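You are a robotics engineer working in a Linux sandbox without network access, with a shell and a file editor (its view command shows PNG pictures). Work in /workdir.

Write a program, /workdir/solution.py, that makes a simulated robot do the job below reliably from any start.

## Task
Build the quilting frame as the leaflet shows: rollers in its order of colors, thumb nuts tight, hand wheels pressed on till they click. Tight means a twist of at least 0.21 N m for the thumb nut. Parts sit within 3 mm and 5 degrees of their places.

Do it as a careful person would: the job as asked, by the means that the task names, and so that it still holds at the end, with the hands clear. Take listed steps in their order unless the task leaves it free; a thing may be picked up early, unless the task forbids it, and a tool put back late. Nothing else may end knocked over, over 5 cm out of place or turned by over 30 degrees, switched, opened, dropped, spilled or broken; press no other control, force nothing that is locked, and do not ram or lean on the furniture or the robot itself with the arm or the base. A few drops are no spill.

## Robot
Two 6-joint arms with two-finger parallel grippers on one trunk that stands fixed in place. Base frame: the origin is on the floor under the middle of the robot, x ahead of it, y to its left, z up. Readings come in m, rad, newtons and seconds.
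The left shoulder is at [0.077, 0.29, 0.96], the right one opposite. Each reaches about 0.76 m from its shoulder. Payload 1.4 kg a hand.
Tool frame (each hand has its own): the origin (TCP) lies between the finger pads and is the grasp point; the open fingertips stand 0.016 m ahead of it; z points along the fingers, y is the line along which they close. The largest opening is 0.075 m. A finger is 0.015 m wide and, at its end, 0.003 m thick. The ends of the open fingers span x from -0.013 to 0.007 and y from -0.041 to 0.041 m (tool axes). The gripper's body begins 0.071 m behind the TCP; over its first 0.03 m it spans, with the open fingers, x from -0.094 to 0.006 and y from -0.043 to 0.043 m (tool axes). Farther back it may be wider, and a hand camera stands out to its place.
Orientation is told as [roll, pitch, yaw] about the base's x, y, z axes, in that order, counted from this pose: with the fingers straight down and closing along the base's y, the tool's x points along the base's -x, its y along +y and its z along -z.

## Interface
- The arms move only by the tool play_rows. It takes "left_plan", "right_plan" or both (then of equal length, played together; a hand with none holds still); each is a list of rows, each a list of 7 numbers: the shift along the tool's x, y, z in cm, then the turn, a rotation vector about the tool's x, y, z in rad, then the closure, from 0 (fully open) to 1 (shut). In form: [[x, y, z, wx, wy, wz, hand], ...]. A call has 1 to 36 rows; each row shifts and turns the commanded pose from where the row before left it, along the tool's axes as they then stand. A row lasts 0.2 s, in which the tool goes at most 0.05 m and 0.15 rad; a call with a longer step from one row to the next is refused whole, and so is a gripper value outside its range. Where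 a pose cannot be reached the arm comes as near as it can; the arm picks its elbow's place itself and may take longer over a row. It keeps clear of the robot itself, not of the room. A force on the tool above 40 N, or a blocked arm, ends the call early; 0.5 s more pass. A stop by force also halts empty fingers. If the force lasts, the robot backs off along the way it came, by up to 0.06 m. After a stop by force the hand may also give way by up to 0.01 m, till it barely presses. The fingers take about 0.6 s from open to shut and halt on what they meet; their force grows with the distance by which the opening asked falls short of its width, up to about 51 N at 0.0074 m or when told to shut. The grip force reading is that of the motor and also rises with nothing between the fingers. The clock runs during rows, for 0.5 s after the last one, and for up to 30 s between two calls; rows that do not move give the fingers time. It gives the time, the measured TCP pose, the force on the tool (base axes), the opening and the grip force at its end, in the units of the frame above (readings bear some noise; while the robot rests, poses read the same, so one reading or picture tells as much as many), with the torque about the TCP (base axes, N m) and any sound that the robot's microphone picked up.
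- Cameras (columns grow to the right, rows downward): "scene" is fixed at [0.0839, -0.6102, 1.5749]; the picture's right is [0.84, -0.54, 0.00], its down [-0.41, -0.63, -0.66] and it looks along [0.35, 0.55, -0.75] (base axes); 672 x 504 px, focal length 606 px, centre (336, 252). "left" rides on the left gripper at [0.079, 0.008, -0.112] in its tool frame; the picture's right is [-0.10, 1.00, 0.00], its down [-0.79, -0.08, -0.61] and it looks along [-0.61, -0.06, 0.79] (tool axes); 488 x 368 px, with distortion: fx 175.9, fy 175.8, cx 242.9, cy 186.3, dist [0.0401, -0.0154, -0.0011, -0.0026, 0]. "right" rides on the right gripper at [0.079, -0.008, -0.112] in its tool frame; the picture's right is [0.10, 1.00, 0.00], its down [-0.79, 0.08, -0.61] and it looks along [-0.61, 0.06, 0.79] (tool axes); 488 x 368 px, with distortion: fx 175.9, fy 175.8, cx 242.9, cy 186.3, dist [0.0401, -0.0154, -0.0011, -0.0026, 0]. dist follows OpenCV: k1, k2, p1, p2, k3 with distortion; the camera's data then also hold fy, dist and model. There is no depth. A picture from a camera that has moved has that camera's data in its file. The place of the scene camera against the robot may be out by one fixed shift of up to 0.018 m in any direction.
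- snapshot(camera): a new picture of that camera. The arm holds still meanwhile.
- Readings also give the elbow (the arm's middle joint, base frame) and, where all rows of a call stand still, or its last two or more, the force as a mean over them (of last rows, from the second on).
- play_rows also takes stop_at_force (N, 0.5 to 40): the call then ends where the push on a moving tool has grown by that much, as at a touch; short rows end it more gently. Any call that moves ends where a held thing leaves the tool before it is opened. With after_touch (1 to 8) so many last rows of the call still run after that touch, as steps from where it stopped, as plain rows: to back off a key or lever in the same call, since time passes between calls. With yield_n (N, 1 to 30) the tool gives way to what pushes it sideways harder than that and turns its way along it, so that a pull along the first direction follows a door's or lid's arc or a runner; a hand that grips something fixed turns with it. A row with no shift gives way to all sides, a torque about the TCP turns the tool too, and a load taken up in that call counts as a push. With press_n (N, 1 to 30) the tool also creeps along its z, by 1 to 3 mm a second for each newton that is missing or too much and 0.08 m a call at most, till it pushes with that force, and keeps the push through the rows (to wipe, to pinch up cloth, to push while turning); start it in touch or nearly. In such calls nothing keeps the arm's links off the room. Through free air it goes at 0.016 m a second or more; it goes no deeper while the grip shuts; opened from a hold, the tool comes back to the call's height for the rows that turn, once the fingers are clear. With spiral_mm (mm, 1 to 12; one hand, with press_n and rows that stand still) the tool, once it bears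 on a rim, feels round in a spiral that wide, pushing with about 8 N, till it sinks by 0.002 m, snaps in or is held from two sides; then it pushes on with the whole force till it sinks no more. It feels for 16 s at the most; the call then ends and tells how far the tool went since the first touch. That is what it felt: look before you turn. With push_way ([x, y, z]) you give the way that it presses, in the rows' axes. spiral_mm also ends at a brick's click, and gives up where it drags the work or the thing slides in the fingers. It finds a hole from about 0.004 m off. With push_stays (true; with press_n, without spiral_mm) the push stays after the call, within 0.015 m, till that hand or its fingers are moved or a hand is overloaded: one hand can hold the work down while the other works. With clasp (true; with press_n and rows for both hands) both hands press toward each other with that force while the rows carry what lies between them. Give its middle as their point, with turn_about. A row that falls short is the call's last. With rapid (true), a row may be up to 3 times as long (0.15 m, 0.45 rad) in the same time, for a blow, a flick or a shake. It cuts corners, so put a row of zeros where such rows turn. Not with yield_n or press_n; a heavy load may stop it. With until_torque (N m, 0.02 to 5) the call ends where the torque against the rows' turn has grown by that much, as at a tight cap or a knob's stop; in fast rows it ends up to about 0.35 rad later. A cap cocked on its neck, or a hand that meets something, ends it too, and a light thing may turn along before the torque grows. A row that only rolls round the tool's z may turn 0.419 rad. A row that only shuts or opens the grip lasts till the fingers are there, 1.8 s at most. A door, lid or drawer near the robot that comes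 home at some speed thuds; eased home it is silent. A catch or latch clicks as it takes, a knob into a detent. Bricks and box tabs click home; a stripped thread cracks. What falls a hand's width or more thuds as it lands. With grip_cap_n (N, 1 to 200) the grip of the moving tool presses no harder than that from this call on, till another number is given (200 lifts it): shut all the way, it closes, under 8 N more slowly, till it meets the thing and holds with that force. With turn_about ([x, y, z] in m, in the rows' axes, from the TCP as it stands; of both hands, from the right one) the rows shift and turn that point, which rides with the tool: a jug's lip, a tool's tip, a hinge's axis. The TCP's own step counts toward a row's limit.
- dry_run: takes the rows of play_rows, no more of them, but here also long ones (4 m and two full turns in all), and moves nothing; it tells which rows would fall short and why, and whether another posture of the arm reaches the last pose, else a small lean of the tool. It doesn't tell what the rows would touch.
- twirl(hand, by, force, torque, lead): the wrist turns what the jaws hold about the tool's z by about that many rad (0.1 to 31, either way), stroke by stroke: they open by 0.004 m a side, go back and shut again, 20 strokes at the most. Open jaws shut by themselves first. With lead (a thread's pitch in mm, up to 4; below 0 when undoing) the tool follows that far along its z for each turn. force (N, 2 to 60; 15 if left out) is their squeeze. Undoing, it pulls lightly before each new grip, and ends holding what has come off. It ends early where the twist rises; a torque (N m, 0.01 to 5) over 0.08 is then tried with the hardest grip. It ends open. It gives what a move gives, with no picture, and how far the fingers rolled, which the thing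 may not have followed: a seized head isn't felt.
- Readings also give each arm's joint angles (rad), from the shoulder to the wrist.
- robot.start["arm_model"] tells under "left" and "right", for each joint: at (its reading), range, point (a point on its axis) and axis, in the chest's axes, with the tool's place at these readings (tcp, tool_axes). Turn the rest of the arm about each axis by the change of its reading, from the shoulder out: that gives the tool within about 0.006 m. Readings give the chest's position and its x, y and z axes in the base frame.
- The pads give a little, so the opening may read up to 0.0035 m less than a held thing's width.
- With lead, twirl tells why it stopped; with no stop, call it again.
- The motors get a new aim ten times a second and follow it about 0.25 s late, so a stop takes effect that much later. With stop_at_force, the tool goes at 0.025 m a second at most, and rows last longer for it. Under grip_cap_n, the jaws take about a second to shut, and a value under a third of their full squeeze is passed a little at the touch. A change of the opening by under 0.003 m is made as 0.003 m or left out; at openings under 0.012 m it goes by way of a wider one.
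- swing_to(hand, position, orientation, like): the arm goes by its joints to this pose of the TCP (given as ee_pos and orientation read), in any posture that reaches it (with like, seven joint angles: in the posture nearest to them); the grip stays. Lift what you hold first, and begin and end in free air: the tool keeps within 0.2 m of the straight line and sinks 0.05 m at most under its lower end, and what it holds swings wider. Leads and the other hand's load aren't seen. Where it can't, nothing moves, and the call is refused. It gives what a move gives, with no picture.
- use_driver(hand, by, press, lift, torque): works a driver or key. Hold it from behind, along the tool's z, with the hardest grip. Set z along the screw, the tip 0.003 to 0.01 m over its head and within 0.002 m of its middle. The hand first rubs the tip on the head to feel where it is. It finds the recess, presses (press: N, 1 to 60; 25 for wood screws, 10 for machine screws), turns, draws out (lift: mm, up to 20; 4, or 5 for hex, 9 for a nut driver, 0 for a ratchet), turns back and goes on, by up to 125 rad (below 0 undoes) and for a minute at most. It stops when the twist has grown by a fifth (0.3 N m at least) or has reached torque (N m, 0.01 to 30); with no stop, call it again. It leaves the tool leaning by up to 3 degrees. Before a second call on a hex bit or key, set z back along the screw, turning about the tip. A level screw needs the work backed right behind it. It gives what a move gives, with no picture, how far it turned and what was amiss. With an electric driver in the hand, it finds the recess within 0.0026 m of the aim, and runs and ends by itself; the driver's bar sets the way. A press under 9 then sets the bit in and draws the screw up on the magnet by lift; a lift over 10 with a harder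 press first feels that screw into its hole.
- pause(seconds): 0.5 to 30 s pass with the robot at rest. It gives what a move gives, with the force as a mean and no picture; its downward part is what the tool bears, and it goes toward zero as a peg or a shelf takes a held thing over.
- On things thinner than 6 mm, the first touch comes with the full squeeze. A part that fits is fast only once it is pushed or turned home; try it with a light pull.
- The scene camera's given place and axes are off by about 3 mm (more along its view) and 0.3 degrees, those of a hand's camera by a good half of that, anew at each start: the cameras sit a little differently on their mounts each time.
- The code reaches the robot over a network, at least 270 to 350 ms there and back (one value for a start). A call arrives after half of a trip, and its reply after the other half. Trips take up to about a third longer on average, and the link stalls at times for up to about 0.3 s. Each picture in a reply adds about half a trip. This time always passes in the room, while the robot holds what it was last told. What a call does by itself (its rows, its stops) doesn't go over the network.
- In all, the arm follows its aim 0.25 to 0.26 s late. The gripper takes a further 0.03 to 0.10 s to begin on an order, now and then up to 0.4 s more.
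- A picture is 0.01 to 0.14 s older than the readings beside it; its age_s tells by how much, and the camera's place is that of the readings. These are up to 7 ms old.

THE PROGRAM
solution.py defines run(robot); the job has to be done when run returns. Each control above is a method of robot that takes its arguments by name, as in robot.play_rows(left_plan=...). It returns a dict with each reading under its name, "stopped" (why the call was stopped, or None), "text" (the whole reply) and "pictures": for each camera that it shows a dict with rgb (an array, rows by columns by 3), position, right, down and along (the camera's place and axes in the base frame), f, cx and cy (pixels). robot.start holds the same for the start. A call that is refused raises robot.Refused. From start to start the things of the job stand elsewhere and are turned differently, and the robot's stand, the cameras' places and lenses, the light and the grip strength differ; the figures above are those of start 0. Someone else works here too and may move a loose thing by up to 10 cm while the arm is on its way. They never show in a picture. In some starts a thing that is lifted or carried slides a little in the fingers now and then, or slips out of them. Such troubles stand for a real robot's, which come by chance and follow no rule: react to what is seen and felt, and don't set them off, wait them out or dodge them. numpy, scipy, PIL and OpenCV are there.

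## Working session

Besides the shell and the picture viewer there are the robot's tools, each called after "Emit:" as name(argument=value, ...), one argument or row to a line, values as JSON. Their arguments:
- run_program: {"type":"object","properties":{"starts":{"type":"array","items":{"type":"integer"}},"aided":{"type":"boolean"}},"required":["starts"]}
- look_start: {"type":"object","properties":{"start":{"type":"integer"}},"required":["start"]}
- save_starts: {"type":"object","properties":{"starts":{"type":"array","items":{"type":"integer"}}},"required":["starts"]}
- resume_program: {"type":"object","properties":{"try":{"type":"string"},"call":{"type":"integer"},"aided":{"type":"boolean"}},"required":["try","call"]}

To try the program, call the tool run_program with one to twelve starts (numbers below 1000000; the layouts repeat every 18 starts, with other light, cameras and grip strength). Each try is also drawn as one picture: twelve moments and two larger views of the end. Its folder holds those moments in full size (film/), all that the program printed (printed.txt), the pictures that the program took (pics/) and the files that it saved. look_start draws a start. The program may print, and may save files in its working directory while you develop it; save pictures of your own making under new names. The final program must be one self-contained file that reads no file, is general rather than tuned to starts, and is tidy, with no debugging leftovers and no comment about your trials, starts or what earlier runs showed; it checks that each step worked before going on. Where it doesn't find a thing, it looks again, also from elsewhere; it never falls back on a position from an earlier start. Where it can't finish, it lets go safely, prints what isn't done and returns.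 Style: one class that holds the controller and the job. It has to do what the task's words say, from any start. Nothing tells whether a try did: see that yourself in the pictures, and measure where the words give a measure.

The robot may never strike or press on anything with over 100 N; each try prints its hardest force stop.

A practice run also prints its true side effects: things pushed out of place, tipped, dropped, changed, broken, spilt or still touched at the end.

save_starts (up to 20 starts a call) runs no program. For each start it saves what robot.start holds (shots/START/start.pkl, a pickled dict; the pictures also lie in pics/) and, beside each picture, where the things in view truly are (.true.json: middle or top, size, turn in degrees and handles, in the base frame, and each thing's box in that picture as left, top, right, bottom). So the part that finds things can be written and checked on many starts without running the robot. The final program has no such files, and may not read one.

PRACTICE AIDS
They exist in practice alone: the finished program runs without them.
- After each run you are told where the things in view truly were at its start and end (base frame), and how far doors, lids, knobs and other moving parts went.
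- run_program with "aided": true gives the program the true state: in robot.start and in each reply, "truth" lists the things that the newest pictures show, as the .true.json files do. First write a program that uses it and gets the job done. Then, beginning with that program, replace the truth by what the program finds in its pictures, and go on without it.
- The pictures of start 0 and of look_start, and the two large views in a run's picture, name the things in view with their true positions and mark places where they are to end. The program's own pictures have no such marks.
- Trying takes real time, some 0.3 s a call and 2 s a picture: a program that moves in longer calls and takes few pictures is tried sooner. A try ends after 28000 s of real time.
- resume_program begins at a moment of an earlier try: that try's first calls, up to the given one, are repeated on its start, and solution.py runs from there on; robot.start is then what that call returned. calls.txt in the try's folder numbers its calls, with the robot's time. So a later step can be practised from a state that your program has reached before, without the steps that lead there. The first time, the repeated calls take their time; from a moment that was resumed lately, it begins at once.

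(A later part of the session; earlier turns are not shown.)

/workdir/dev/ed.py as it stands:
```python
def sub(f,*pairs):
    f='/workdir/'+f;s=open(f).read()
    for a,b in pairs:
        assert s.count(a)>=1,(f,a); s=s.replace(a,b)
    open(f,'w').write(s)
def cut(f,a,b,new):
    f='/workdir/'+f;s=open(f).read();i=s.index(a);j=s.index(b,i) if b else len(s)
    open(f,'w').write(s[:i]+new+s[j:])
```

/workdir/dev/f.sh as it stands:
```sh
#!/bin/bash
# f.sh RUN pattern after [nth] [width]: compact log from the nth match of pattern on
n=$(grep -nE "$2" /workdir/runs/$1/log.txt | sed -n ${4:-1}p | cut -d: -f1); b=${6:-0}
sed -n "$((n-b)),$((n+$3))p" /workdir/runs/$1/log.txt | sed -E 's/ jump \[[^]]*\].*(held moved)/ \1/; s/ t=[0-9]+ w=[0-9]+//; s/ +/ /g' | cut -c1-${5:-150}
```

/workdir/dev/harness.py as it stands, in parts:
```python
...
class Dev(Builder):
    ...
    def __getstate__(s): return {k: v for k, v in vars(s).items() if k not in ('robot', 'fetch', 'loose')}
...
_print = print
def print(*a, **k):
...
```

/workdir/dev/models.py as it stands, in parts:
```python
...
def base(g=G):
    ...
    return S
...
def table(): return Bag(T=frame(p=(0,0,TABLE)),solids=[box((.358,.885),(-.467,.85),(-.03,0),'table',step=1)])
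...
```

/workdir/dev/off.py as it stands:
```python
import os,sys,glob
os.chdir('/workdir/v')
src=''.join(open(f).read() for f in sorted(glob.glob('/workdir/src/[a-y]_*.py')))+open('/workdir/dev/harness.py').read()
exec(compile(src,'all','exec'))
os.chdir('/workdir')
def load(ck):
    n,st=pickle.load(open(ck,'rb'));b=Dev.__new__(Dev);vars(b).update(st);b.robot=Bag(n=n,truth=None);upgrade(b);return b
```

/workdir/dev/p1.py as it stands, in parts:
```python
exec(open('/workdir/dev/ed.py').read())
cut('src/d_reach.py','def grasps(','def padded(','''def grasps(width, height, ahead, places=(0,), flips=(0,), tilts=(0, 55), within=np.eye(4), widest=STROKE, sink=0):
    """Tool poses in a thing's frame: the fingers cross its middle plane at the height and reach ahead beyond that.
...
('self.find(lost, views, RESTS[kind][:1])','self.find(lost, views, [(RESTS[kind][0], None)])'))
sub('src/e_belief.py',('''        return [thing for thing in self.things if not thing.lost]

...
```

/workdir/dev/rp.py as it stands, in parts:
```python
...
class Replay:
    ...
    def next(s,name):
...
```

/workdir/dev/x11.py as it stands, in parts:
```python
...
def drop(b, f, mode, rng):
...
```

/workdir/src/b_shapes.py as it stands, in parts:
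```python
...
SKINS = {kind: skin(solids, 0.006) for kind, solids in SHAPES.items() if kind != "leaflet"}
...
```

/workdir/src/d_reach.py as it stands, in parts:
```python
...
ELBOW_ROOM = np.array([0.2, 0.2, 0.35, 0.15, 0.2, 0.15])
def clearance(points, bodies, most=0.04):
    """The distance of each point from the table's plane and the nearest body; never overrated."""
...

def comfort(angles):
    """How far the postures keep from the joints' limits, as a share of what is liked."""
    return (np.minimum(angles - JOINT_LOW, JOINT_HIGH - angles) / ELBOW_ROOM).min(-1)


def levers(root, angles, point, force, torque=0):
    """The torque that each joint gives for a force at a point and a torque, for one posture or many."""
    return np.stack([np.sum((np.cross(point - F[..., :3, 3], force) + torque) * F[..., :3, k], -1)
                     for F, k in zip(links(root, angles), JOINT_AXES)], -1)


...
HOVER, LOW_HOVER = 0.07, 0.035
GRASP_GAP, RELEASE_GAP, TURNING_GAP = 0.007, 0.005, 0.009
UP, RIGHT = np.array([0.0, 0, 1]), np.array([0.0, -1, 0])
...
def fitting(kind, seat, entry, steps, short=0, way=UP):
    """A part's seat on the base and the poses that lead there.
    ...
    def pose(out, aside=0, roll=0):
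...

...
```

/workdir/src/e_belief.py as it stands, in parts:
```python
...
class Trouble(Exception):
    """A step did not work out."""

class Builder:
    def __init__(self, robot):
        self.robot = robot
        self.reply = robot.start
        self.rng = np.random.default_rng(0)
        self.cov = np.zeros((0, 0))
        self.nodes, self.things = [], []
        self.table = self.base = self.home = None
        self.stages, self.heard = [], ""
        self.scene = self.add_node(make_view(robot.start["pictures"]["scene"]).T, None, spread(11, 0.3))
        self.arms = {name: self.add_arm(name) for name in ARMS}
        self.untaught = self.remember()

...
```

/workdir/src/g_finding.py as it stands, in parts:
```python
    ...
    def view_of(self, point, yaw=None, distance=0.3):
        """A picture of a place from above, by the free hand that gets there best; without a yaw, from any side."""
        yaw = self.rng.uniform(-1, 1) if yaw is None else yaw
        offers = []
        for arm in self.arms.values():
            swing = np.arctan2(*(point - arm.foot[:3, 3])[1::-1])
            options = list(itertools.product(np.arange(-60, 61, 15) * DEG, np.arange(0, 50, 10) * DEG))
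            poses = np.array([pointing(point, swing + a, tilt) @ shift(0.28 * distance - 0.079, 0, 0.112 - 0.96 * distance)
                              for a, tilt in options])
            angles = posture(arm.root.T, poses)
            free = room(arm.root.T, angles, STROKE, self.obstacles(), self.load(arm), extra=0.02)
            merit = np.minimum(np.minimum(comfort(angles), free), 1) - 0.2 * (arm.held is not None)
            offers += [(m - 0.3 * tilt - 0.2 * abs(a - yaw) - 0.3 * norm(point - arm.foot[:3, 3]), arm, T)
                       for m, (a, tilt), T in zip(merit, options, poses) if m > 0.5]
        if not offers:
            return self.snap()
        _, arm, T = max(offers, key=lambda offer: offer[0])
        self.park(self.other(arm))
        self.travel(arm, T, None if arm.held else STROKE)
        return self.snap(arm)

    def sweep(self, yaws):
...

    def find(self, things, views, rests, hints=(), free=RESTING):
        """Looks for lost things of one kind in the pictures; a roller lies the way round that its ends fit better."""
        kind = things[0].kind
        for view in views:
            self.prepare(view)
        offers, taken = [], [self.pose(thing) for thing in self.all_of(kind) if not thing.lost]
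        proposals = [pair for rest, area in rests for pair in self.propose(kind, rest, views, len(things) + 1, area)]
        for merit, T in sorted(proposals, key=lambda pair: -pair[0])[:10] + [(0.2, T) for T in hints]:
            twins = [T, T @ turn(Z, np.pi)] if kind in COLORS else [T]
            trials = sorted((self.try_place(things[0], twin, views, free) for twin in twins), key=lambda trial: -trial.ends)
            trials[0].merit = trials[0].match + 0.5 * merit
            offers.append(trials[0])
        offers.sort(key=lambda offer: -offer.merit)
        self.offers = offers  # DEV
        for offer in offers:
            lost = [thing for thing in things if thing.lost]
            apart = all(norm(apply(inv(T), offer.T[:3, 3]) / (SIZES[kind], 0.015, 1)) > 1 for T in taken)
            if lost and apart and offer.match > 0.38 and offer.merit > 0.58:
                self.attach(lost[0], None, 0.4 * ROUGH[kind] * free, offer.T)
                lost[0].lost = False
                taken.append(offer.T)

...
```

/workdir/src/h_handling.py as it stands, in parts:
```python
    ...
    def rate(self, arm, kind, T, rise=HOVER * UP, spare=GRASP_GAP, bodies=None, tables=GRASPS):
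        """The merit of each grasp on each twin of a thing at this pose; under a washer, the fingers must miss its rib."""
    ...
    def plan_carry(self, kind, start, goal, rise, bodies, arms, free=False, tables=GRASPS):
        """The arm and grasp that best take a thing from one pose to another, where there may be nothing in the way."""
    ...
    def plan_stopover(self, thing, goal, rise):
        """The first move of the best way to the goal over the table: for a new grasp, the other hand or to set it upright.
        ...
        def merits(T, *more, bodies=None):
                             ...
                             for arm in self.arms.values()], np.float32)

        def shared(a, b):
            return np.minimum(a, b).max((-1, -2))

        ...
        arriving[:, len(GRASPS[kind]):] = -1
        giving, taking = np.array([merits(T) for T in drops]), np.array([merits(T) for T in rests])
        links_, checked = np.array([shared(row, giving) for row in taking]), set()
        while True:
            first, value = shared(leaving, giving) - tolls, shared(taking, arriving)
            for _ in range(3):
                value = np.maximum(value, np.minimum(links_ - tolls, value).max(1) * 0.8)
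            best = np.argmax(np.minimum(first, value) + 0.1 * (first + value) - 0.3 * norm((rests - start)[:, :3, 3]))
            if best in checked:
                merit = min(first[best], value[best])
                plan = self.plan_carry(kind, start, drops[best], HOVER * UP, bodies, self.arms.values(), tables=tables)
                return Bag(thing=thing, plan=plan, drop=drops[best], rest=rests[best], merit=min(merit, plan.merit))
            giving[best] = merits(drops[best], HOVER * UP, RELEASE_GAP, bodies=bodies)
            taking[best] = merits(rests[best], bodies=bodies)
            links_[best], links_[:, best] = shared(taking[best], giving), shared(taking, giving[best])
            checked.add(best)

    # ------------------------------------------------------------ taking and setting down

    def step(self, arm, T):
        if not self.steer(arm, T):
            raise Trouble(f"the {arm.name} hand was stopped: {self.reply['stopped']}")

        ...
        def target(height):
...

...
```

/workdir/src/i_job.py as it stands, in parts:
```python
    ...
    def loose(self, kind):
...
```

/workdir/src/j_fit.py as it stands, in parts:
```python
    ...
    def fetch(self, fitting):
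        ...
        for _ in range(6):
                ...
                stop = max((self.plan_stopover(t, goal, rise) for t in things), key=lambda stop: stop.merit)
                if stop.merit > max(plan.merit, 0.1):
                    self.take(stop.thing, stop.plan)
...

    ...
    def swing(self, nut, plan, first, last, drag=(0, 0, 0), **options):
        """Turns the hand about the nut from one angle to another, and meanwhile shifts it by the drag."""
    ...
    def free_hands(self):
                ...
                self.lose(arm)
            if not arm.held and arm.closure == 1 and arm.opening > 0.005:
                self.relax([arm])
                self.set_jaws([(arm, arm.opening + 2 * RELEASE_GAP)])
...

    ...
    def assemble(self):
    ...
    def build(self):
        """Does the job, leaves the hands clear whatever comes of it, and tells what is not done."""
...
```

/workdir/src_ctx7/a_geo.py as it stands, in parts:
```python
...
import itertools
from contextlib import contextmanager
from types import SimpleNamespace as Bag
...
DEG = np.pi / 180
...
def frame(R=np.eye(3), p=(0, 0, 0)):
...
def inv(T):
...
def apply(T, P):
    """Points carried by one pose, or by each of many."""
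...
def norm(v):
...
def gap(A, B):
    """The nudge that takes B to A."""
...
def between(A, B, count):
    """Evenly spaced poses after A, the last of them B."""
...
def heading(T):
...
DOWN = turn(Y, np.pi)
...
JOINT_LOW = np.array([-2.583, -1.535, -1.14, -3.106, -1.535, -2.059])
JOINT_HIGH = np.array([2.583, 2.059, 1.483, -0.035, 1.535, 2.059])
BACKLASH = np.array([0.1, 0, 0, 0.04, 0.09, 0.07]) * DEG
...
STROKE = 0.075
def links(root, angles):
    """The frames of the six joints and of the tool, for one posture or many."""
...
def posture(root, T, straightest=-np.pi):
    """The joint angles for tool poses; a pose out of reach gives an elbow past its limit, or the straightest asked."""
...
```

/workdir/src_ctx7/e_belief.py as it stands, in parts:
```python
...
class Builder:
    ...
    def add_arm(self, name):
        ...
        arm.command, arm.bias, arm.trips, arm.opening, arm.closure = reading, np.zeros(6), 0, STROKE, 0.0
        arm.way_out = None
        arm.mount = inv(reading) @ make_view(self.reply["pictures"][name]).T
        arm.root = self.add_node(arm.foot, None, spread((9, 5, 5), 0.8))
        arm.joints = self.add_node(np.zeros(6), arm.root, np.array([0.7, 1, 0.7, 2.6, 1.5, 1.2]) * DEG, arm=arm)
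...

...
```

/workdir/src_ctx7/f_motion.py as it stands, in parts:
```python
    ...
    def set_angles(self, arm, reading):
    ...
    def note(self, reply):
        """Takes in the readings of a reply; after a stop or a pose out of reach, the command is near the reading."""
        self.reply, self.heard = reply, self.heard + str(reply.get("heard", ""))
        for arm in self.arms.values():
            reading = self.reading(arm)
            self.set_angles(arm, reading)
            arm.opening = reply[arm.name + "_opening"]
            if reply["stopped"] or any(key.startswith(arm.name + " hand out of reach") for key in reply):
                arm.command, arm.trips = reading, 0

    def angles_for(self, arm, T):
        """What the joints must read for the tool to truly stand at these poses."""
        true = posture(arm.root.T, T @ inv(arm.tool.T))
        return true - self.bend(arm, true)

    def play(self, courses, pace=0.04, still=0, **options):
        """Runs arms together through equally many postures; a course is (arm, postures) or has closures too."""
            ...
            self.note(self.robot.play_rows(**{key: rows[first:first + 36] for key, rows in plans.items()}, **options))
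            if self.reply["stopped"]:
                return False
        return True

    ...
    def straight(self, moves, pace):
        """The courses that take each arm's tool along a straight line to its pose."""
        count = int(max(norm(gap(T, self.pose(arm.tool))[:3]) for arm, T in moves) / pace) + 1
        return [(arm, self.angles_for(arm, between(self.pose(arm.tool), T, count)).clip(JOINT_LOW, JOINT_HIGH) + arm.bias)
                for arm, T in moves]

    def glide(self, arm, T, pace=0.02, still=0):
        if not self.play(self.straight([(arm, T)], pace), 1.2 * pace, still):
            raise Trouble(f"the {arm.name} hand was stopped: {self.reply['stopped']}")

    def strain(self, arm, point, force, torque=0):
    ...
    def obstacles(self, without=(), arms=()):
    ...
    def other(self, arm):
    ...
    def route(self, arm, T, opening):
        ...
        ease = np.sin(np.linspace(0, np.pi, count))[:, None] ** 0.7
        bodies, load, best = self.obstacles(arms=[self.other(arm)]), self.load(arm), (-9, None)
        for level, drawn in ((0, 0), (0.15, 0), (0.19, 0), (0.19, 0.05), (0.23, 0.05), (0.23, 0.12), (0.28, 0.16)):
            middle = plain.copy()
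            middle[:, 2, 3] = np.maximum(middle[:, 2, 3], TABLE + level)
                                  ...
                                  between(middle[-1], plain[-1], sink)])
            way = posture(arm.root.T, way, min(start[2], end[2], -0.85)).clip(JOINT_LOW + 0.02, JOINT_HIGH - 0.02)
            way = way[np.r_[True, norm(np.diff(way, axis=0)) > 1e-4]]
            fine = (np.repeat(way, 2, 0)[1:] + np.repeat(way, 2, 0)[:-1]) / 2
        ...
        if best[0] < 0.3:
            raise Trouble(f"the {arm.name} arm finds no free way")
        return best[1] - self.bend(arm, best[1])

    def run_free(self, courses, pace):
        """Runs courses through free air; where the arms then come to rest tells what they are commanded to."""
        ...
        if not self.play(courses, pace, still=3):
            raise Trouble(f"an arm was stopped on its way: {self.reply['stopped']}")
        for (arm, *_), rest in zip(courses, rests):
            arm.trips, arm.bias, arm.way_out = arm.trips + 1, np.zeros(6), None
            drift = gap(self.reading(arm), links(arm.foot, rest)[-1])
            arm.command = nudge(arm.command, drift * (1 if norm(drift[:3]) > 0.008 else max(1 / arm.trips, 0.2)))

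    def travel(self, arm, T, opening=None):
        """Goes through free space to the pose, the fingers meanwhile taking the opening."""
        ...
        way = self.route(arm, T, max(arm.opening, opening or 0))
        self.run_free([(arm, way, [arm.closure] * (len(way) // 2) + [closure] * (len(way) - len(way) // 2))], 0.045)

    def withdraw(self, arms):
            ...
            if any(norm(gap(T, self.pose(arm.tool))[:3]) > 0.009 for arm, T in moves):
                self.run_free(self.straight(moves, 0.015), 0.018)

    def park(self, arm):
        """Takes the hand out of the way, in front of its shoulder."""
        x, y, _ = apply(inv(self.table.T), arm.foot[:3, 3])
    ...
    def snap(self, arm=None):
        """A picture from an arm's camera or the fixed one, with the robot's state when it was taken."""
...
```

```bash
cd /workdir && dev/f.sh 028_start63 "DROP cheek" 22 1 170 3; echo; dev/f.sh 028_start63 "DROP wheel" 200 1 170 | grep -E "TAKE nut|Mishap|steer" | tail -12; dev/f.sh 028_start66 "DROP washer" 12 1 170 12; grep -h '!!' runs/028_start6[01]/log.txt | grep -v thud | cut -c1-140
```

```text
[87] jaws [('r', 0, 0.0198, 56.3)]
[89] look 89 right held moved [ 0.843 0.296 -0.741 0.533 -0.246 -0.477]
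[89] truth cheek belief-true [-4.2 3.1 0.6] yaw -1.3 [0.485, -0.246, 0.834] -91.0 1 [0.806, 0.862]
[90] DROP cheek top [ 0.54 -0.108 0.867] [-0.009 -0.002 1. ]
[91] jaws [('r', 0.0318, 0.0317, 0.0)]
[92] jaws [('r', 0, 0.0191, 55.9)]
[92] CHECKPOINT drop92
[92] SETDOWN [ 0.49 -0.182 0.74 ] [0. 0. 1.] [0. 0. 1.]
 !! 93 play_rows stopped in row 12 (right hand): the held thing left the tool; the commanded pose is now the measured one {}
[93] RESULT FAILED cheek top an arm was stopped on its way: stopped in row 12 (right hand): the held thing left the tool; the commanded pose is now the measured one
[93] TAKE rail [ 0.55 -0.303 0.74 ] right merit 0.84 [-27.071 0. 19.263] w 20 tilt 45
[95] look 95 right jump [-0.517 0.207 0.234 0.071 -0.013 -0.048] ba3/145 ch4/21 ra8/97 nu6/49 nu7/46
[97] steer r err [-0.2 -1.4 -1.1 -0.3 0.4 0.1] F [-0.5, -0.5, 2.4] z 33.2
[98] look 98 right jump [-1.275 0.275 0.894 -0.005 0.019 0.097] ba6/132 ch7/20 ra7/101 nu5/50 nu6/45
[99] steer r err [-0.5 -1.6 0.1 -0. 0.3 -0.3] F [-2.4, 0.0, 2.9] z 26.8
[100] steer r err [-0.8 -1.5 -0.6 -0. 0.4 -0.3] F [-3.9, -0.3, 1.6] z 18.6
[101] jaws [('r', 0, 0.0191, 55.9)]
[103] look 103 right held moved [ 0.937 0.992 -1.101 0.035 -0.196 0.104]
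[103] truth rail belief-true [-4.1 4.5 1.5] yaw 0.5 [0.551, -0.307, 0.814] -89.0 0 [0.807, 0.821]
[104] DROP rail roll [ 0.547 -0.287 0.835] [0.085 0.385 0.919]
[105] jaws [('r', 0.0311, 0.0311, 0.0)]
[106] jaws [('r', 0, 0.0, 43.2)]
[106] CHECKPOINT drop106
[106] CHECKPOINT lost106
[112] look 108 right jump [-0.274 0.461 0.538 -0.026 -0.016 0.01 ] ba1/150 nu6/29 nu8/25 nu7/11 nu7/45
[112] look 110 right jump [-0.518 1.187 1.956 -0.12 0.167 -0.027] ba3/185 or8/4 bl7/42 ch7/89 cr6/8 wh8/46 st7/36 wh8/5 wh9/5 wh9/18 nu5/33 nu8/42 nu4/6 wa7/5 wa7/6 wa8/5

[321] steer r err [ 0.9 0.3 8.4 0.2 0.1 -0.2] F [-4.4, 0.2, 16.8] z 27.9
PRINT Mishap: the fingers do not get down beside the nut.
[322] TAKE nut [ 0.515 -0.358 0.74 ] right merit 1.00 [-0. 0. 19.5] w 27 tilt 0
[326] steer r err [ 2.3 0.7 -0.8 0.2 -0.2 -0. ] F [0.0, -0.2, 1.2] z 36.2
[328] steer r err [-0.3 -0.2 2.5 0. 0.4 -0. ] F [6.6, -1.5, 1.1] z 30.7
[329] steer r err [-1. -0.1 8.5 0. 0.2 -0. ] F [-5.0, -0.5, 13.7] z 28.0
PRINT Mishap: the fingers do not get down beside the nut.
[330] TAKE nut [ 0.514 -0.357 0.74 ] right merit 1.00 [-0. 0. 19.5] w 27 tilt 0
[334] steer r err [ 1.1 -0.5 -0. 0.1 -0. -0.1] F [-5.1, 0.6, 1.8] z 37.0
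[336] steer r err [-0.3 0.3 2. 0.1 0.2 -0.1] F [-6.5, 1.2, 4.8] z 30.2
[337] steer r err [-0.2 1.1 8.9 0.4 0.4 -0.1] F [-4.7, 0.0, 14.4] z 28.4
PRINT Mishap: the fingers do not get down beside the nut.
[199] jaws [('r', 0.03, 0.0297, 0.1)]
[201] look 201 right jump [-0.001 0.615 -0.056 0.065 -0.038 0.026] ba5/189 ch7/40 ch7/108 ra8/103 ra0/89 nu7/39 nu7/11 nu8/28 nu5/55
[201] RESULT ok rail mid
[201] TAKE washer [0.44 0.408 0.755] left merit 1.00 [-0. 0. 12.] w 22 tilt 0
[204] look 204 left jump [ 1.262 -0.897 0.49 -0.008 -0.233 -0.083] ba1/48 or6/133 bl9/120 ch6/34 cr7/96 wh7/105 st9/70 wh8/25 wh9/38 wa8/35 wa7/25 wa7/16 wa6/11
[206] steer l err [-1.9 -0. -0.1 -0.3 0.4 -0.1] F [-2.2, -0.5, 1.3] z 36.9
[207] look 207 left jump [ 0.042 -0.448 0.466 0.087 -0.115 -0.068] or6/56 bl8/129 cr7/147 wh7/118 st8/50 wh9/16 wh8/44 wa8/34 wa9/24
[208] steer l err [-1.2 0.6 -0.3 -0.2 0. -0.2] F [1.8, 0.1, 1.0] z 31.7
[209] steer l err [-0.4 0.8 1.2 -0.1 -0.1 -0.2] F [-0.9, 0.0, 2.4] z 28.2
[210] jaws [('l', 0, 0.0205, 51.2)]
[212] look 212 left held moved [-0.1 -0.013 0.006 0.057 0.007 0.005]
[212] truth washer belief-true [ 0.5 -3.4 0.2] yaw 19.2 [0.438, 0.412, 0.822] 26.0 0 [0.821, 0.823]
[213] DROP washer roll [0.437 0.414 0.842] [0.269 0.392 0.88 ]
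[214] jaws [('l', 0.0325, 0.0325, 0.1)]
[215] jaws [('l', 0, 0.0, 39.5)]
[215] CHECKPOINT drop215
[215] CHECKPOINT lost215
[219] RESULT FAILED washer roll the left arm finds no free way
[219] TAKE blue [0.559 0.221 0.76 ] left merit 0.32 [-20. 0. 10.] w 25 tilt 10
[221] look 221 left jump [-1.196 -1.648 -0.84 0.183 -0.052 0.014] ba3/206 or7/106 bl9/128 ch4/209 ch6/101 ra0/9 cr4/107 wh7/102 st7/86 wh3/47 wh2/47 wh4/35 nu3/5 wa4/4
[223] steer l err [-0.4 0.8 0.1 -0.1 0. -0.1] F [0.6, -0.5, 1.3] z 51.9
[224] look 224 left jump [-1.824 0.763 0.244 0.008 0.014 -0.125] ba3/155 or8/109 bl9/104 ch6/209 ch9/75 cr8/103 wh8/101 wh9/50 wh8/30 wh7/39
[225] steer l err [ 0.1 1.2 0.4 -0.2 -0. 0.1] F [1.0, -0.1, 1.3] z 41.2
[226] steer l err [-1.6 -0. -2.9 -0.1 0.2 -0.2] F [4.9, 1.0, -0.3] z 26.9
[227] jaws [('l', 0, 0.024, 51.6)]
   !! 177 play_rows stopped in row 23 (left hand): the force on the tool passed its limit at 41 N (the readings are from after the stop); th
   !! 139 play_rows stopped in row 10 (left hand): the held thing left the tool; the commanded pose is now the measured one {}
   !! 433 play_rows stopped in row 3 (right hand): the force on the tool passed its limit at 40 N (the readings are from after the stop); th
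```

```bash
cd /workdir && grep -H 'passed its limit\|blocked' runs/02[4-8]*/log.txt | grep '!!' | grep -v start57 | cut -c6-130; dev/f.sh 028_start60 '!! 177' 1 1 170 5;  dev/f.sh 028_start61 '!! 433' 1 1 170 5; python3 - <<'E'
import pickle,numpy as np
np.set_printoptions(precision=2,suppress=True,linewidth=200)
for run,ns in (('028_start60',(175,176,177)),('028_start61',(431,432,433))):
  for n,name,kw,r in pickle.load(open(f'/workdir/runs/{run}/rec.pkl','rb')):
    if n in ns and name=='play_rows':
        for a in ('left','right'):
            if a+'_plan' in kw: print(run,n,a,len(kw[a+'_plan']),r[a+'_ee_pos'],r['plant'][a][1],r[a+'_ft_force'])
E
```

```text
028_start60/log.txt:   !! 177 play_rows stopped in row 23 (left hand): the force on the tool passed its limit at 41 N (the re
028_start61/log.txt:   !! 433 play_rows stopped in row 3 (right hand): the force on the tool passed its limit at 40 N (the re
[174] look 174 left held moved [ 0.1 0.016 0.263 0.455 -0.042 -0.032]
[174] look 174 left held moved [ 0.159 -0.124 1.034 1.215 -0.094 -0.075]
[174] look 174 left held moved [ 0.159 -0.125 1.03 1.223 -0.095 -0.075]
[174] HELD wheel [(11.7, array([ 0.1, 0. , 0.3, 0.5, -0. , -0. ])), (9.3, array([ 0.2, -0.1, 1. , 1.2, -0.1, -0.1])), (9.3, array([ 0.2, -0.1, 1. , 1.2, -0.1, -0.1]))]
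[174] look 174 left held moved [ 0.031 -0.051 0.084 0.272 -0.007 -0.013]
 !! 177 play_rows stopped in row 23 (left hand): the force on the tool passed its limit at 41 N (the readings are from after the stop); the commanded pose is now the meas
[177] steer l err [-33.2 -6. -17.2 -3.7 6.8 -4.8] F [2.9, 3.5, 11.8] z 14.7
[427] steer r err [ 1.4 0.6 1.8 0.2 0. -0.2] F [5.1, 2.0, 0.5] z 63.9
[428] look 428 right jump [-0.832 0.636 -0.466 -0.06 0.027 -0.018] ba9/63 or9/62 bl5/15 ch8/149 ch7/117 ra9/39 cr2/7 st7/48 wh2/25 wa6/8 wa6/6
[429] steer r err [ 0.6 1. -1.1 0.1 -0.1 -0.2] F [1.2, 0.8, 0.3] z 49.1
[430] steer r err [-0.1 0.4 -0.2 0.1 -0.2 -0.3] F [-1.9, -0.4, 1.8] z 37.7
[431] jaws [('r', 0, 0.0238, 50.2)]
 !! 433 play_rows stopped in row 3 (right hand): the force on the tool passed its limit at 40 N (the readings are from after the stop); the commanded pose is now the meas
PRINT Mishap: an arm was stopped on its way: stopped in row 3 (right hand): the force on the tool passed its limit at 40 N (the readings are from after the stop); the com
028_start60 175 left 36 [0.4127, 0.1892, 0.8273] [-0.13  0.95 -0.37 -0.24 -0.24  0.63] [-6.0, 1.1, 1.1]
028_start60 176 left 36 [0.4, 0.1857, 0.7634] [-0.16  1.06 -0.31 -0.38 -0.22  0.55] [5.4, 1.5, 11.1]
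028_start60 177 left 36 [0.3791, 0.177, 0.7631] [-0.17  1.1  -0.32 -0.31 -0.29  0.51] [2.9, 3.5, 11.8]
028_start61 431 right 3 [0.5717, -0.0642, 0.7837] [ 0.42  1.16 -0.75 -0.81 -0.01 -0.14] [-9.2, -4.3, 2.6]
028_start61 432 right 10 [0.5614, -0.0693, 0.8621] [ 0.42  1.19 -1.14 -0.39 -0.01 -0.14] [-6.2, -2.9, -0.1]
028_start61 433 right 5 [0.559, -0.0709, 0.8562] [ 0.42  1.2  -1.13 -0.39 -0.01 -0.14] [-0.5, -0.4, 0.8]
```

```bash
cd /workdir && cp -r src src_ctx8 && python3 - <<'E'
exec(open('dev/ed.py').read())
sub('src/a_geo.py',("JOINT_HIGH = np.array([2.583, 2.059, 1.483, -0.035, 1.535, 2.059])","JOINT_HIGH = np.array([2.583, 2.059, 1.483, -0.05, 1.535, 2.059])"))
cut('src/d_reach.py','def comfort(angles):','def levers(','''def limits(arm):
    """The readings between which both the joints themselves and their readings stay in range."""
    return JOINT_LOW - np.minimum(arm.joints.T, 0), JOINT_HIGH - np.maximum(arm.joints.T, 0)


def comfort(arm, angles):
    """How far the postures keep from the joints' limits, as a share of what is liked."""
    low, high = limits(arm)
    return (np.minimum(angles - low, high - angles) / ELBOW_ROOM).min(-1)


''')
sub('src/f_motion.py',
('''        self.reply, self.heard = reply, self.heard + str(reply.get("heard", ""))
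        for arm in self.arms.values():
            reading = self.reading(arm)
            self.set_angles(arm, reading)
            arm.opening = reply[arm.name + "_opening"]
            if reply["stopped"] or any(key.startswith(arm.name + " hand out of reach") for key in reply):
                arm.command, arm.trips = reading, 0
''','''        self.reply, self.heard = reply, self.heard + str(reply.get("heard", ""))
        self.halt = reply["stopped"] or next((key for key in reply if "hand out of reach" in key), "")
        for arm in self.arms.values():
            reading = self.reading(arm)
            self.set_angles(arm, reading)
            arm.opening = reply[arm.name + "_opening"]
            if reply["stopped"] or any(key.startswith(arm.name + " hand out of reach") for key in reply):
                arm.command, arm.trips = reading, 0
'''),
('''    def angles_for(self, arm, T):
        """What the joints must read for the tool to truly stand at these poses."""
        true = posture(arm.root.T, T @ inv(arm.tool.T))
''','''    def angles_for(self, arm, T, straightest=-np.pi):
        """What the joints must read for the tool to truly stand at these poses."""
        true = posture(arm.root.T, T @ inv(arm.tool.T), straightest)
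'''),
('''            if self.reply["stopped"]:
                return False
''','''            if self.halt:
                return False
'''),
('''        return [(arm, self.angles_for(arm, between(self.pose(arm.tool), T, count)).clip(JOINT_LOW, JOINT_HIGH) + arm.bias)
                for arm, T in moves]

    def glide(self, arm, T, pace=0.02, still=0):
        if not self.play(self.straight([(arm, T)], pace), 1.2 * pace, still):
            raise Trouble(f"the {arm.name} hand was stopped: {self.reply['stopped']}")
''','''        ways = [(arm, self.angles_for(arm, between(self.pose(arm.tool), T, count), -1.03)) for arm, T in moves]
        return [(arm, (way + arm.bias).clip(*limits(arm))) for arm, way in ways]

    def glide(self, arm, T, pace=0.02):
        self.run_free(self.straight([(arm, T)], pace), 1.2 * pace)
'''),
('''            way = posture(arm.root.T, way, min(start[2], end[2], -0.85)).clip(JOINT_LOW + 0.02, JOINT_HIGH - 0.02)
''','''            way = posture(arm.root.T, way, min(start[2], end[2], -0.85)).clip(low, high)
'''),
('''        bodies, load, best = self.obstacles(arms=[self.other(arm)]), self.load(arm), (-9, None)
''','''        bodies, load, best = self.obstacles(arms=[self.other(arm)]), self.load(arm), (-9, None)
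        low, high = limits(arm) + arm.joints.T + [[0.02], [-0.02]]
'''),
('''            raise Trouble(f"an arm was stopped on its way: {self.reply['stopped']}")
        for (arm, *_), rest in zip(courses, rests):
            arm.trips, arm.bias, arm.way_out = arm.trips + 1, np.zeros(6), None
''','''            raise Trouble(f"an arm did not get through: {self.halt}")
        for (arm, *_), rest in zip(courses, rests):
            arm.trips, arm.bias = arm.trips + 1, np.zeros(6)
'''),
('''        self.run_free([(arm, way, [arm.closure] * (len(way) // 2) + [closure] * (len(way) - len(way) // 2))], 0.045)
''','''        arm.way_out = None
        self.run_free([(arm, way, [arm.closure] * (len(way) // 2) + [closure] * (len(way) - len(way) // 2))], 0.045)
'''),
('''                self.run_free(self.straight(moves, 0.015), 0.018)
''','''                self.run_free(self.straight(moves, 0.015), 0.018)
        for arm in arms:
            arm.way_out = None
'''))
sub('src/e_belief.py',('self.stages, self.heard = [], ""','self.stages, self.heard, self.halt = [], "", ""'))
E
grep -n "stopped\|comfort(\|glide(" src/*.py dev/x11.py
```

```text
src/d_reach.py:117:def comfort(arm, angles):
src/f_motion.py:12:        self.halt = reply["stopped"] or next((key for key in reply if "hand out of reach" in key), "")
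src/f_motion.py:17:            if reply["stopped"] or any(key.startswith(arm.name + " hand out of reach") for key in reply):
src/f_motion.py:69:    def glide(self, arm, T, pace=0.02):
src/g_finding.py:50:            merit = np.minimum(np.minimum(comfort(angles), free), 1) - 0.2 * (arm.held is not None)
src/h_handling.py:8:        merit = np.minimum(np.minimum(comfort(angles), comfort(above)), np.minimum(headroom, 1))
src/h_handling.py:99:            raise Trouble(f"the {arm.name} hand was stopped: {self.reply['stopped']}")
src/h_handling.py:125:        self.glide(arm, target(above + 0.008))
src/j_fit.py:92:            self.glide(arm, target(fitting.approach[0]), pace=0.008, still=2)
src/j_fit.py:151:        stalled = "torque" in (self.reply["stopped"] or "")
dev/x11.py:10:        if comfort(a)[0] > .4 and room(arm.root.T, posture(arm.root.T, T[None]), .05, b.obstacles(), b.load(arm))[0] > .9: break
```

```bash
cd /workdir && python3 - <<'E'
exec(open('dev/ed.py').read())
sub('src/f_motion.py',('''            if reply["stopped"] or any(key.startswith(arm.name + " hand out of reach") for key in reply):
''','''            if self.halt:
'''))
sub('src/h_handling.py',("np.minimum(comfort(angles), comfort(above))","np.minimum(comfort(arm, angles), comfort(arm, above))"),
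("""was stopped: {self.reply['stopped']}")""","""did not get through: {self.halt}")"""))
sub('src/j_fit.py',("self.glide(arm, target(fitting.approach[0]), pace=0.008, still=2)","self.glide(arm, target(fitting.approach[0]), pace=0.008)"),
('''stalled = "torque" in (self.reply["stopped"] or "")''','''stalled = "torque" in self.halt'''),
('''            if not arm.held and arm.closure == 1 and arm.opening > 0.005:
''','''            if not arm.held and arm.closure == 1:
'''),
('''                if stop.merit > max(plan.merit, 0.1):''','''                if stop.merit > (plan.merit + 0.1 if plan.merit > 0.15 else 0.1):'''))
sub('dev/x11.py',("comfort(a)","comfort(arm, a)"))
sub('src/g_finding.py',
('''            merit = np.minimum(np.minimum(comfort(angles), free), 1) - 0.2 * (arm.held is not None)
''','''            merit = np.minimum(np.minimum(comfort(arm, angles - arm.joints.T), free), 1) - 0.2 * (arm.held is not None)
'''),
('''        if not offers:
            return self.snap()
        _, arm, T = max(offers, key=lambda offer: offer[0])
        self.park(self.other(arm))
        self.travel(arm, T, None if arm.held else STROKE)
        return self.snap(arm)
''','''        for _, arm, T in sorted(offers, key=lambda offer: -offer[0])[:12:3]:
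            self.park(self.other(arm))
            with suppress(NoWay):
                self.travel(arm, T, None if arm.held else STROKE)
                return self.snap(arm)
        return self.snap()
'''),
('''            if lost and apart and offer.match > 0.38 and offer.merit > 0.58:
''','''            if lost and apart and offer.match > 0.38 and offer.merit > 0.58 and self.has_room(kind, offer.T):
'''),
('''    def find(self, things''','''    def has_room(self, kind, T):
        """Whether a thing could lie there without sticking in another; before the survey is over, any place will do."""
        return not self.stages or np.mean(clearance(apply(T, SKINS[kind]), self.obstacles()) < -0.002) < 0.08

    def find(self, things'''))
sub('src/f_motion.py',('''            raise Trouble(f"the {arm.name} arm finds no free way")''','''            raise NoWay(f"the {arm.name} arm finds no free way")'''))
sub('src/e_belief.py',('''class Builder:''','''class NoWay(Trouble):
    """There is no free path to a pose."""


class Builder:'''))
sub('src/a_geo.py',("from contextlib import contextmanager","from contextlib import contextmanager, suppress"))
E
cat dev/q6.py | head -30; ls runs/*/ck_survey.pkl
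```

```text
exec(open('/workdir/dev/off.py').read())
for run in sys.argv[1:]:
    b=load(f'runs/{run}/ck_k11.pkl'); b.stages=make_stages(('orange','white','blue'))
    for st in b.stages[3:]:
        t=time.time(); T=b.best_stand(st, b.home if st is b.stages[-1] else b.pose(b.base)); b.base.T=T
        print(run,T[:2,3],round(heading(T)/DEG),'%.2f'%max(m for m,_ in b.options),len(b.options),'%.1fs'%(time.time()-t),[(p.arm.name,round((p.begin-p.end)/DEG),round(np.arccos(-p.grasp[2,2])/DEG)) for p in [Builder.plan_strokes(b,T@f.seat,b.obstacles()) for f in st if f.kind=='nut']])
runs/008_start0/ck_survey.pkl
runs/013_start0/ck_survey.pkl
runs/014_start2/ck_survey.pkl
runs/014_start4/ck_survey.pkl
runs/023_start1/ck_survey.pkl
runs/023_start3/ck_survey.pkl
runs/023_start5/ck_survey.pkl
runs/023_start6/ck_survey.pkl
runs/024_start0/ck_survey.pkl
runs/024_start10/ck_survey.pkl
runs/024_start12/ck_survey.pkl
runs/024_start13/ck_survey.pkl
runs/024_start14/ck_survey.pkl
runs/024_start8/ck_survey.pkl
runs/027_start37/ck_survey.pkl
runs/027_start39/ck_survey.pkl
runs/027_start40/ck_survey.pkl
runs/027_start41/ck_survey.pkl
runs/027_start42/ck_survey.pkl
runs/027_start43/ck_survey.pkl
runs/027_start45/ck_survey.pkl
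runs/027_start51/ck_survey.pkl
runs/027_start52/ck_survey.pkl
runs/027_start53/ck_survey.pkl
runs/028_start54/ck_survey.pkl
runs/028_start55/ck_survey.pkl
runs/028_start56/ck_survey.pkl
runs/028_start57/ck_survey.pkl
runs/028_start58/ck_survey.pkl
runs/028_start59/ck_survey.pkl
runs/028_start60/ck_survey.pkl
runs/028_start61/ck_survey.pkl
runs/028_start62/ck_survey.pkl
runs/028_start63/ck_survey.pkl
runs/028_start64/ck_survey.pkl
runs/028_start66/ck_survey.pkl
```

```bash
cd /workdir && python3 - <<'E'
exec(open('dev/ed.py').read())
cut('src/g_finding.py','    def has_room(','    def find(self, things','''    def could_rest(self, kind, T):
        """Whether something bears a thing at this pose, and it sticks in nothing."""
        points, bodies = apply(T, SKINS[kind]), self.obstacles()
        core = 0.6 * points + 0.4 * points.mean(0)
        return clearance(points, bodies[:-2]).min() < 0.0055 and np.mean(clearance(core, bodies) < -0.0025) < 0.1

''')
sub('src/g_finding.py',('''            if lost and apart and offer.match > 0.38 and offer.merit > 0.58 and self.has_room(kind, offer.T):
''','''            likely = offer.match > 0.38 and offer.merit > 0.58
            if lost and apart and likely and (not self.stages or self.could_rest(kind, offer.T)):
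'''))
E
cat > dev/dry.py <<'E'
exec(open('/workdir/dev/off.py').read())
# the whole job on an ideal robot without pictures: checks the planning only
class Ideal:
    Refused=RuntimeError
    def __init__(s,b): s.b=b; s.n=0; s.rec=[]; s.truth=None; s.t=0; s.cmd={n:a.command.copy() for n,a in b.arms.items()}; s.open={n:a.opening for n,a in b.arms.items()}; s.worst=[]
    def play_rows(s,**kw):
        b=s.b; s.n+=1; r={'stopped':None}; rows=0
        for n,a in b.arms.items():
            for i,row in enumerate(kw.get(n+'_plan',[])):
                rows=max(rows,i+1)
                T=s.cmd[n]@frame(Rotation.from_rotvec(row[3:6]).as_matrix(),np.array(row[:3])/100); q=posture(a.foot,T)
                if (q>JOINT_HIGH+.02).any() or (q<JOINT_LOW-.02).any(): r[n+' hand out of reach']='x'; b.out.append('OOR%s'%q.round(2)); break
                s.cmd[n]=T; w=STROKE*(1-row[6])
                s.open[n]=w if row[6]<1 or not (a.way_out is not None and b.gripping(a) or a.held) else a.grasp.width-.001
            T=s.cmd[n]@inv(DOWN); r[n+'_ee_pos']=T[:3,3]; r[n+'_orientation']=Rotation.from_matrix(T[:3,:3]).as_euler('xyz'); r[n+'_opening']=s.open[n]
            r[n+'_ft_force']=r[n+'_wrist_torque']=np.zeros(3); r[n+'_gripper_force']=0
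        s.t+=.2*rows+.9; r['t']=s.t
        if b.pressing: r['heard']='snap'
        return r
class Dry(Dev):
    pressing=False; backing=None
    def gripping(s,a): return a is not s.backing
    def say(s,*a): pass
    def checkpoint(s,n): pass
    def compare(s,t): pass
    def snap(s,arm=None): s.robot.t+=.6; return Bag(arm=arm)
    def study(s,view,least=0):
        for t in s.things: t.match,t.shown=1,50
        return view
    def look_at_held(s,arm,slide=1,far=False): return s.study(s.snap(arm))
    def back_frame(s,arm,x):
        s.backing=arm; p=super().back_frame(arm,x); s.out.append('back-' if p is None else 'back+'); return p
    def press_wheel(s,*a):
        s.pressing=True
        try: super().press_wheel(*a)
        finally: s.pressing=False; s.backing=None
    def strain(s,*a): return np.zeros(6)
    def stroke(s,nut,plan,drag):
        s.swing(nut,plan,plan.begin,plan.end); s.k=getattr(s,'k',0)+1; nut.left=0
        if s.k%2==0: s.out.append('%s%.0f/%.0f'%(plan.arm.name[0],(plan.begin-plan.end)/DEG,np.arccos(-plan.grasp.pose[2,2])/DEG))
        s.swing(nut,plan,plan.end,plan.begin); return 0,True
    def take(s,thing,plan):
        s.out.append('%s:%s%.2f/%.0f%s'%(thing.kind[:2],plan.arm.name[0],plan.merit,np.arccos(-(s.pose(thing)@plan.start@plan.grasp.pose)[2,2])/DEG,'' if plan.grasp.width<.032 else 'w%.0f'%(plan.grasp.width*1e3))); Builder.take(s,thing,plan)
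    def set_down(s,arm,T,R): s.out.append('S(%.2f,%.2f)'%tuple(T[:2,3])); Builder.set_down(s,arm,T,R)
    def slide_frame(s,T):
        Builder.slide_frame(s,T); P=inv(s.table.T)@s.pose(s.base); s.out.append('\n   SL(%.2f,%.2f,%.0f)%s'%(*P[:2,3],heading(P)/DEG,'' if norm(gap(T,s.pose(s.base))[:3])<.016 else 'NOT'))
def print(*a,**k):
    if 'file' not in k: B.out.append('['+' '.join(map(str,a))+']')
def dry(ck):
    global B
    B=b=load(ck); b.__class__=Dry; b.out=[]; b.halt=''; b.robot=Ideal(b)
    for n,a in b.arms.items(): a.command=b.robot.cmd[n]=links(a.foot,a.angles)[-1]
    return b
if __name__=='__main__':
    for ck in sys.argv[1:]:
        t0=time.time(); b=dry(ck); b.build(); _print(ck,'calls',b.robot.n,'t %.0f cpu %.0f\n  '%(b.robot.t,time.time()-t0),*b.out,flush=True)
E
export OMP_NUM_THREADS=1 OPENBLAS_NUM_THREADS=1; (python3 dev/dry.py runs/028_start54/ck_survey.pkl > v/d1.txt 2>&1 &  python3 dev/dry.py runs/028_start55/ck_survey.pkl > v/d2.txt 2>&1; wait); cat v/d1.txt v/d2.txt
```

```text
runs/028_start54/ck_survey.pkl calls 107 t 299 cpu 15
   ch:r0.78/50 ch:r0.79/25 
   SL(0.52,-0.06,-24) or:l0.92/18 wh:l0.88/15 [Mishap: there is no room on the table for the blue.] [Mishap: there is no room on the table for the blue.] [Mishap: there is no room on the table for the blue.] [Mishap: there is no room on the table for the blue.] [Mishap: there is no room on the table for the blue.] [Mishap: there is no room on the table for the blue.] [Mishap: there is no room on the table for the blue.] [Giving up: there is no room on the table for the blue.] [Not done: blue, rail, rail, washer, washer, washer, washer, nut, nut, nut, nut, wheel, wheel, wheel.]
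runs/028_start55/ck_survey.pkl calls 1067 t 2868 cpu 158
   ch:r0.78/55 ch:r0.79/20 
   SL(0.52,-0.03,-18) or:l0.68/14 wh:l0.81/10 bl:l0.88/14 
   SL(0.49,-0.03,-9) ra:r0.86/45 ra:r0.85/15 wa:l1.00/50 wa:l0.69/50 wa:l1.00/20 wa:l0.86/30 
   SL(0.49,-0.01,9) nu:r1.00/50 l120/35 nu:r1.00/15 l230/0 
   SL(0.50,-0.11,-18) nu:r1.00/20 r130/25 nu:r0.52/55 r230/0 
   SL(0.53,-0.01,-3) wh:l0.86/40 S(0.40,-0.18) wh:r0.86/20 back+ wh:l0.85/40 S(0.40,-0.18) wh:r0.86/20 back+ wh:l0.95/30 S(0.56,0.36) wh:l0.96/30 S(0.56,0.36) wh:l0.96/30 S(0.56,0.36) wh:l0.96/30 S(0.56,0.36) wh:l0.96/30 S(0.56,0.36) wh:l0.96/30 S(0.56,0.36) [Mishap: the wheel lies where no hand can take it.] wh:l0.96/30 S(0.56,0.36) wh:l0.96/30 S(0.56,0.36) wh:l0.96/30 S(0.56,0.36) wh:l0.96/30 S(0.56,0.36) wh:l0.96/30 S(0.56,0.36) wh:l0.96/30 S(0.56,0.36) [Mishap: the wheel lies where no hand can take it.] wh:l0.96/30 S(0.56,0.36) wh:l0.96/30 S(0.56,0.36) wh:l0.96/30 S(0.56,0.36) wh:l0.96/30 S(0.56,0.36) wh:l0.96/30 S(0.56,0.36) wh:l0.96/30 S(0.56,0.36) [Mishap: the wheel lies where no hand can take it.] wh:l0.96/30 S(0.56,0.36) wh:l0.96/30 S(0.56,0.36) wh:l0.96/30 S(0.56,0.36) wh:l0.96/30 S(0.56,0.36) wh:l0.96/30 S(0.56,0.36) wh:l0.96/30 S(0.56,0.36) [Mishap: the wheel lies where no hand can take it.] wh:l0.96/30 S(0.56,0.36) wh:l0.96/30 S(0.56,0.36) wh:l0.96/30 S(0.56,0.36) wh:l0.96/30 S(0.56,0.36) wh:l0.96/30 S(0.56,0.36) wh:l0.96/30 S(0.56,0.36) [Mishap: the wheel lies where no hand can take it.] wh:l0.96/30 S(0.56,0.36) wh:l0.96/30 S(0.56,0.36) wh:l0.96/30 S(0.56,0.36) wh:l0.96/30 S(0.56,0.36) wh:l0.96/30 S(0.56,0.36) wh:l0.96/30 S(0.56,0.36) [Mishap: the wheel lies where no hand can take it.] wh:l0.96/30 S(0.56,0.36) wh:l0.96/30 S(0.56,0.36) wh:l0.96/30 S(0.56,0.36) wh:l0.96/30 S(0.56,0.36) wh:l0.96/30 S(0.56,0.36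) wh:l0.96/30 S(0.56,0.36) [Mishap: the wheel lies where no hand can take it.] [Giving up: the wheel lies where no hand can take it.] [Not done: wheel.]
```

```bash
cd /workdir && python3 - <<'E'
exec(open('dev/ed.py').read())
cut('src/h_handling.py','''        while True:
            first, value''','''    # ------------------------------------------------------------ taking''','''        while True:
            first, value, choices = shared(leaving, giving) - tolls, shared(taking, arriving), []
            for _ in range(3):
                onward = 0.8 * np.minimum(hops - tolls, value)
                choices.append(np.where(onward.max(1) > value, onward.argmax(1), np.arange(len(value))))
                value = np.maximum(value, onward.max(1))
            merit = np.minimum(first, value)
            way = [np.argmax(merit + 0.1 * (first + value) - 0.3 * norm((rests - start)[:, :3, 3]) - (merit < 0.1))]
            for choice in choices[::-1]:
                way.append(choice[way[-1]])
            if checked.issuperset(way) or merit[way[0]] < 0.1:
                plan = self.plan_carry(kind, start, drops[way[0]], HOVER * UP, bodies, self.arms.values(), tables=tables)
                return Bag(thing=thing, plan=plan, drop=drops[way[0]], rest=rests[way[0]], merit=min(merit[way[0]], plan.merit))
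            for i in set(way) - checked:
                giving[i], taking[i] = merits(drops[i], HOVER * UP, RELEASE_GAP, bodies=bodies), merits(rests[i], bodies=bodies)
                hops[i], hops[:, i] = shared(taking[i], giving), shared(taking, giving[i])
                checked.add(i)

''')
sub('src/h_handling.py',("links_, checked =","hops, checked ="))
E
cat > dev/q10.py <<'E'
src_=open('/workdir/dev/dry.py').read().split("if __name__")[0]; exec(src_)
b=dry(sys.argv[1]); stop=int(sys.argv[2])
class Halt(Exception): pass
def install(f):
    if sum(g.done for st in b.stages for g in st)==stop: raise Halt
    Builder.install(b,f)
b.install=install
try: b.assemble()
except Halt: pass
del b.install; _print(*b.out); b.out=[]
st=b.__getstate__(); pickle.dump((0,st),open(sys.argv[3],'wb'))
E
export OMP_NUM_THREADS=1 OPENBLAS_NUM_THREADS=1; (python3 dev/q10.py runs/028_start54/ck_survey.pkl 4 v/s54.pkl > v/d1.txt 2>&1 &  python3 dev/q10.py runs/028_start55/ck_survey.pkl 17 v/s55.pkl > v/d2.txt 2>&1; wait); cat v/d1.txt v/d2.txt
```

```text
ch:r0.78/50 ch:r0.79/25 
   SL(0.52,-0.06,-24) or:l0.92/18 wh:l0.88/15
ch:r0.78/55 ch:r0.79/20 
   SL(0.52,-0.03,-18) or:l0.68/14 wh:l0.81/10 bl:l0.88/14 
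   SL(0.49,-0.03,-9) ra:r0.86/45 ra:r0.85/15 wa:l1.00/50 wa:l0.69/50 wa:l1.00/20 wa:l0.86/30 
   SL(0.49,-0.01,9) nu:r1.00/50 l120/35 nu:r1.00/15 l230/0 
   SL(0.50,-0.11,-18) nu:r1.00/20 r130/25 nu:r0.52/55 r230/0 
   SL(0.53,-0.01,-3) wh:l0.86/40 S(0.40,-0.18) wh:r0.86/20 back+ wh:l0.85/40 S(0.40,-0.18) wh:r0.86/20 back+
```

```bash
cd /workdir && cat > dev/q11.py <<'E'
exec(open('/workdir/dev/dry.py').read().split("if __name__")[0])
b=dry('v/s54.pkl'); f=b.stages[1][2]; t=b.loose(f.kind)[0]; base=b.pose(b.base); goal,rise=base@f.goal,base[:3,:3]@f.rise
_print(t.T[:3,3],heading(t.T)/DEG)
for a in b.arms.values():
    for bodies in (None,b.obstacles([t])):
        tk=b.rate(a,t.kind,t.T,bodies=bodies).max(1); gv=b.rate(a,t.kind,goal,rise,RELEASE_GAP,bodies).max(1); _print(a.name,bodies is not None,tk.max(),gv.max(),np.minimum(tk,gv).max())
b=dry('v/s55.pkl'); f=b.stages[-1][2]; t=b.loose(f.kind)[0]; base=b.pose(b.base); goal,rise=base@f.goal,base[:3,:3]@f.rise
_print(t.T[:3,3],heading(t.T)/DEG)
for a in b.arms.values():
    for bodies in (None,b.obstacles([t])):
        tk=b.rate(a,t.kind,t.T,bodies=bodies).max(1); gv=b.rate(a,t.kind,goal,rise,RELEASE_GAP,bodies).max(1); _print(a.name,bodies is not None,tk.round(2),gv.round(2),sep='\n')
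t0=time.time(); s=b.plan_stopover(t,goal,rise); _print(s.merit,s.drop[:3,3],time.time()-t0)
E
python3 dev/q11.py
```

```text
[0.562 0.197 0.76 ] 0.27099931545512274
left False 0.9991834279763065 0.9049527544804867 0.8520467230762254
left True 0.9991834279763065 0.9049527544804867 0.19446898531637502
right False 0.9318005488677903 0.985894647359139 0.9318005488677903
right True -0.16246063307907446 0.985894647359139 -0.16246063307907446
[0.545 0.378 0.74 ] 0.4148057485987238
left
False
[0.96 0.96 0.96 0.96 0.96 0.97 0.98 0.99 1.   1.   1.   1.   1.   1.   1.   1.   1.   0.44]
[-5.9  -6.38 -6.86 -7.36 -7.95 -8.49 -8.23 -7.69 -7.13 -6.56 -5.98 -5.37 -4.77 -4.22 -3.64 -2.99 -2.28 -1.42]
left
True
[0.95 0.94 0.92 0.89 0.87 0.85 0.83 0.85 0.85 0.85 0.85 0.85 0.85 0.85 0.85 0.85 0.85 0.44]
[-5.9  -6.38 -6.86 -7.36 -7.95 -8.49 -8.23 -7.69 -7.13 -6.56 -5.98 -5.37 -4.77 -4.22 -3.64 -2.99 -2.28 -1.42]
right
False
[-0.59 -0.59 -0.58 -0.58 -0.57 -0.55 -0.55 -0.55 -0.55 -0.55 -0.55 -0.55 -0.55 -0.55 -0.55 -0.55 -0.55 -0.55]
[ 0.47  0.51  0.55  0.59  0.13 -0.32 -4.04 -0.27  0.2   0.68  0.73  0.8   0.75  0.7   0.65  0.59  0.54  0.5 ]
right
True
[-0.59 -0.59 -0.58 -0.58 -0.57 -0.55 -0.55 -0.55 -0.55 -0.55 -0.55 -0.55 -0.55 -0.55 -0.55 -0.55 -0.55 -0.55]
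[ 0.47  0.51  0.55  0.59  0.13 -0.32 -4.04 -0.27  0.2   0.68  0.73  0.8   0.75  0.7   0.65  0.59  0.54  0.5 ]
0.6241453647613526 [0.556 0.36  0.74 ] 3.0341134071350098
```

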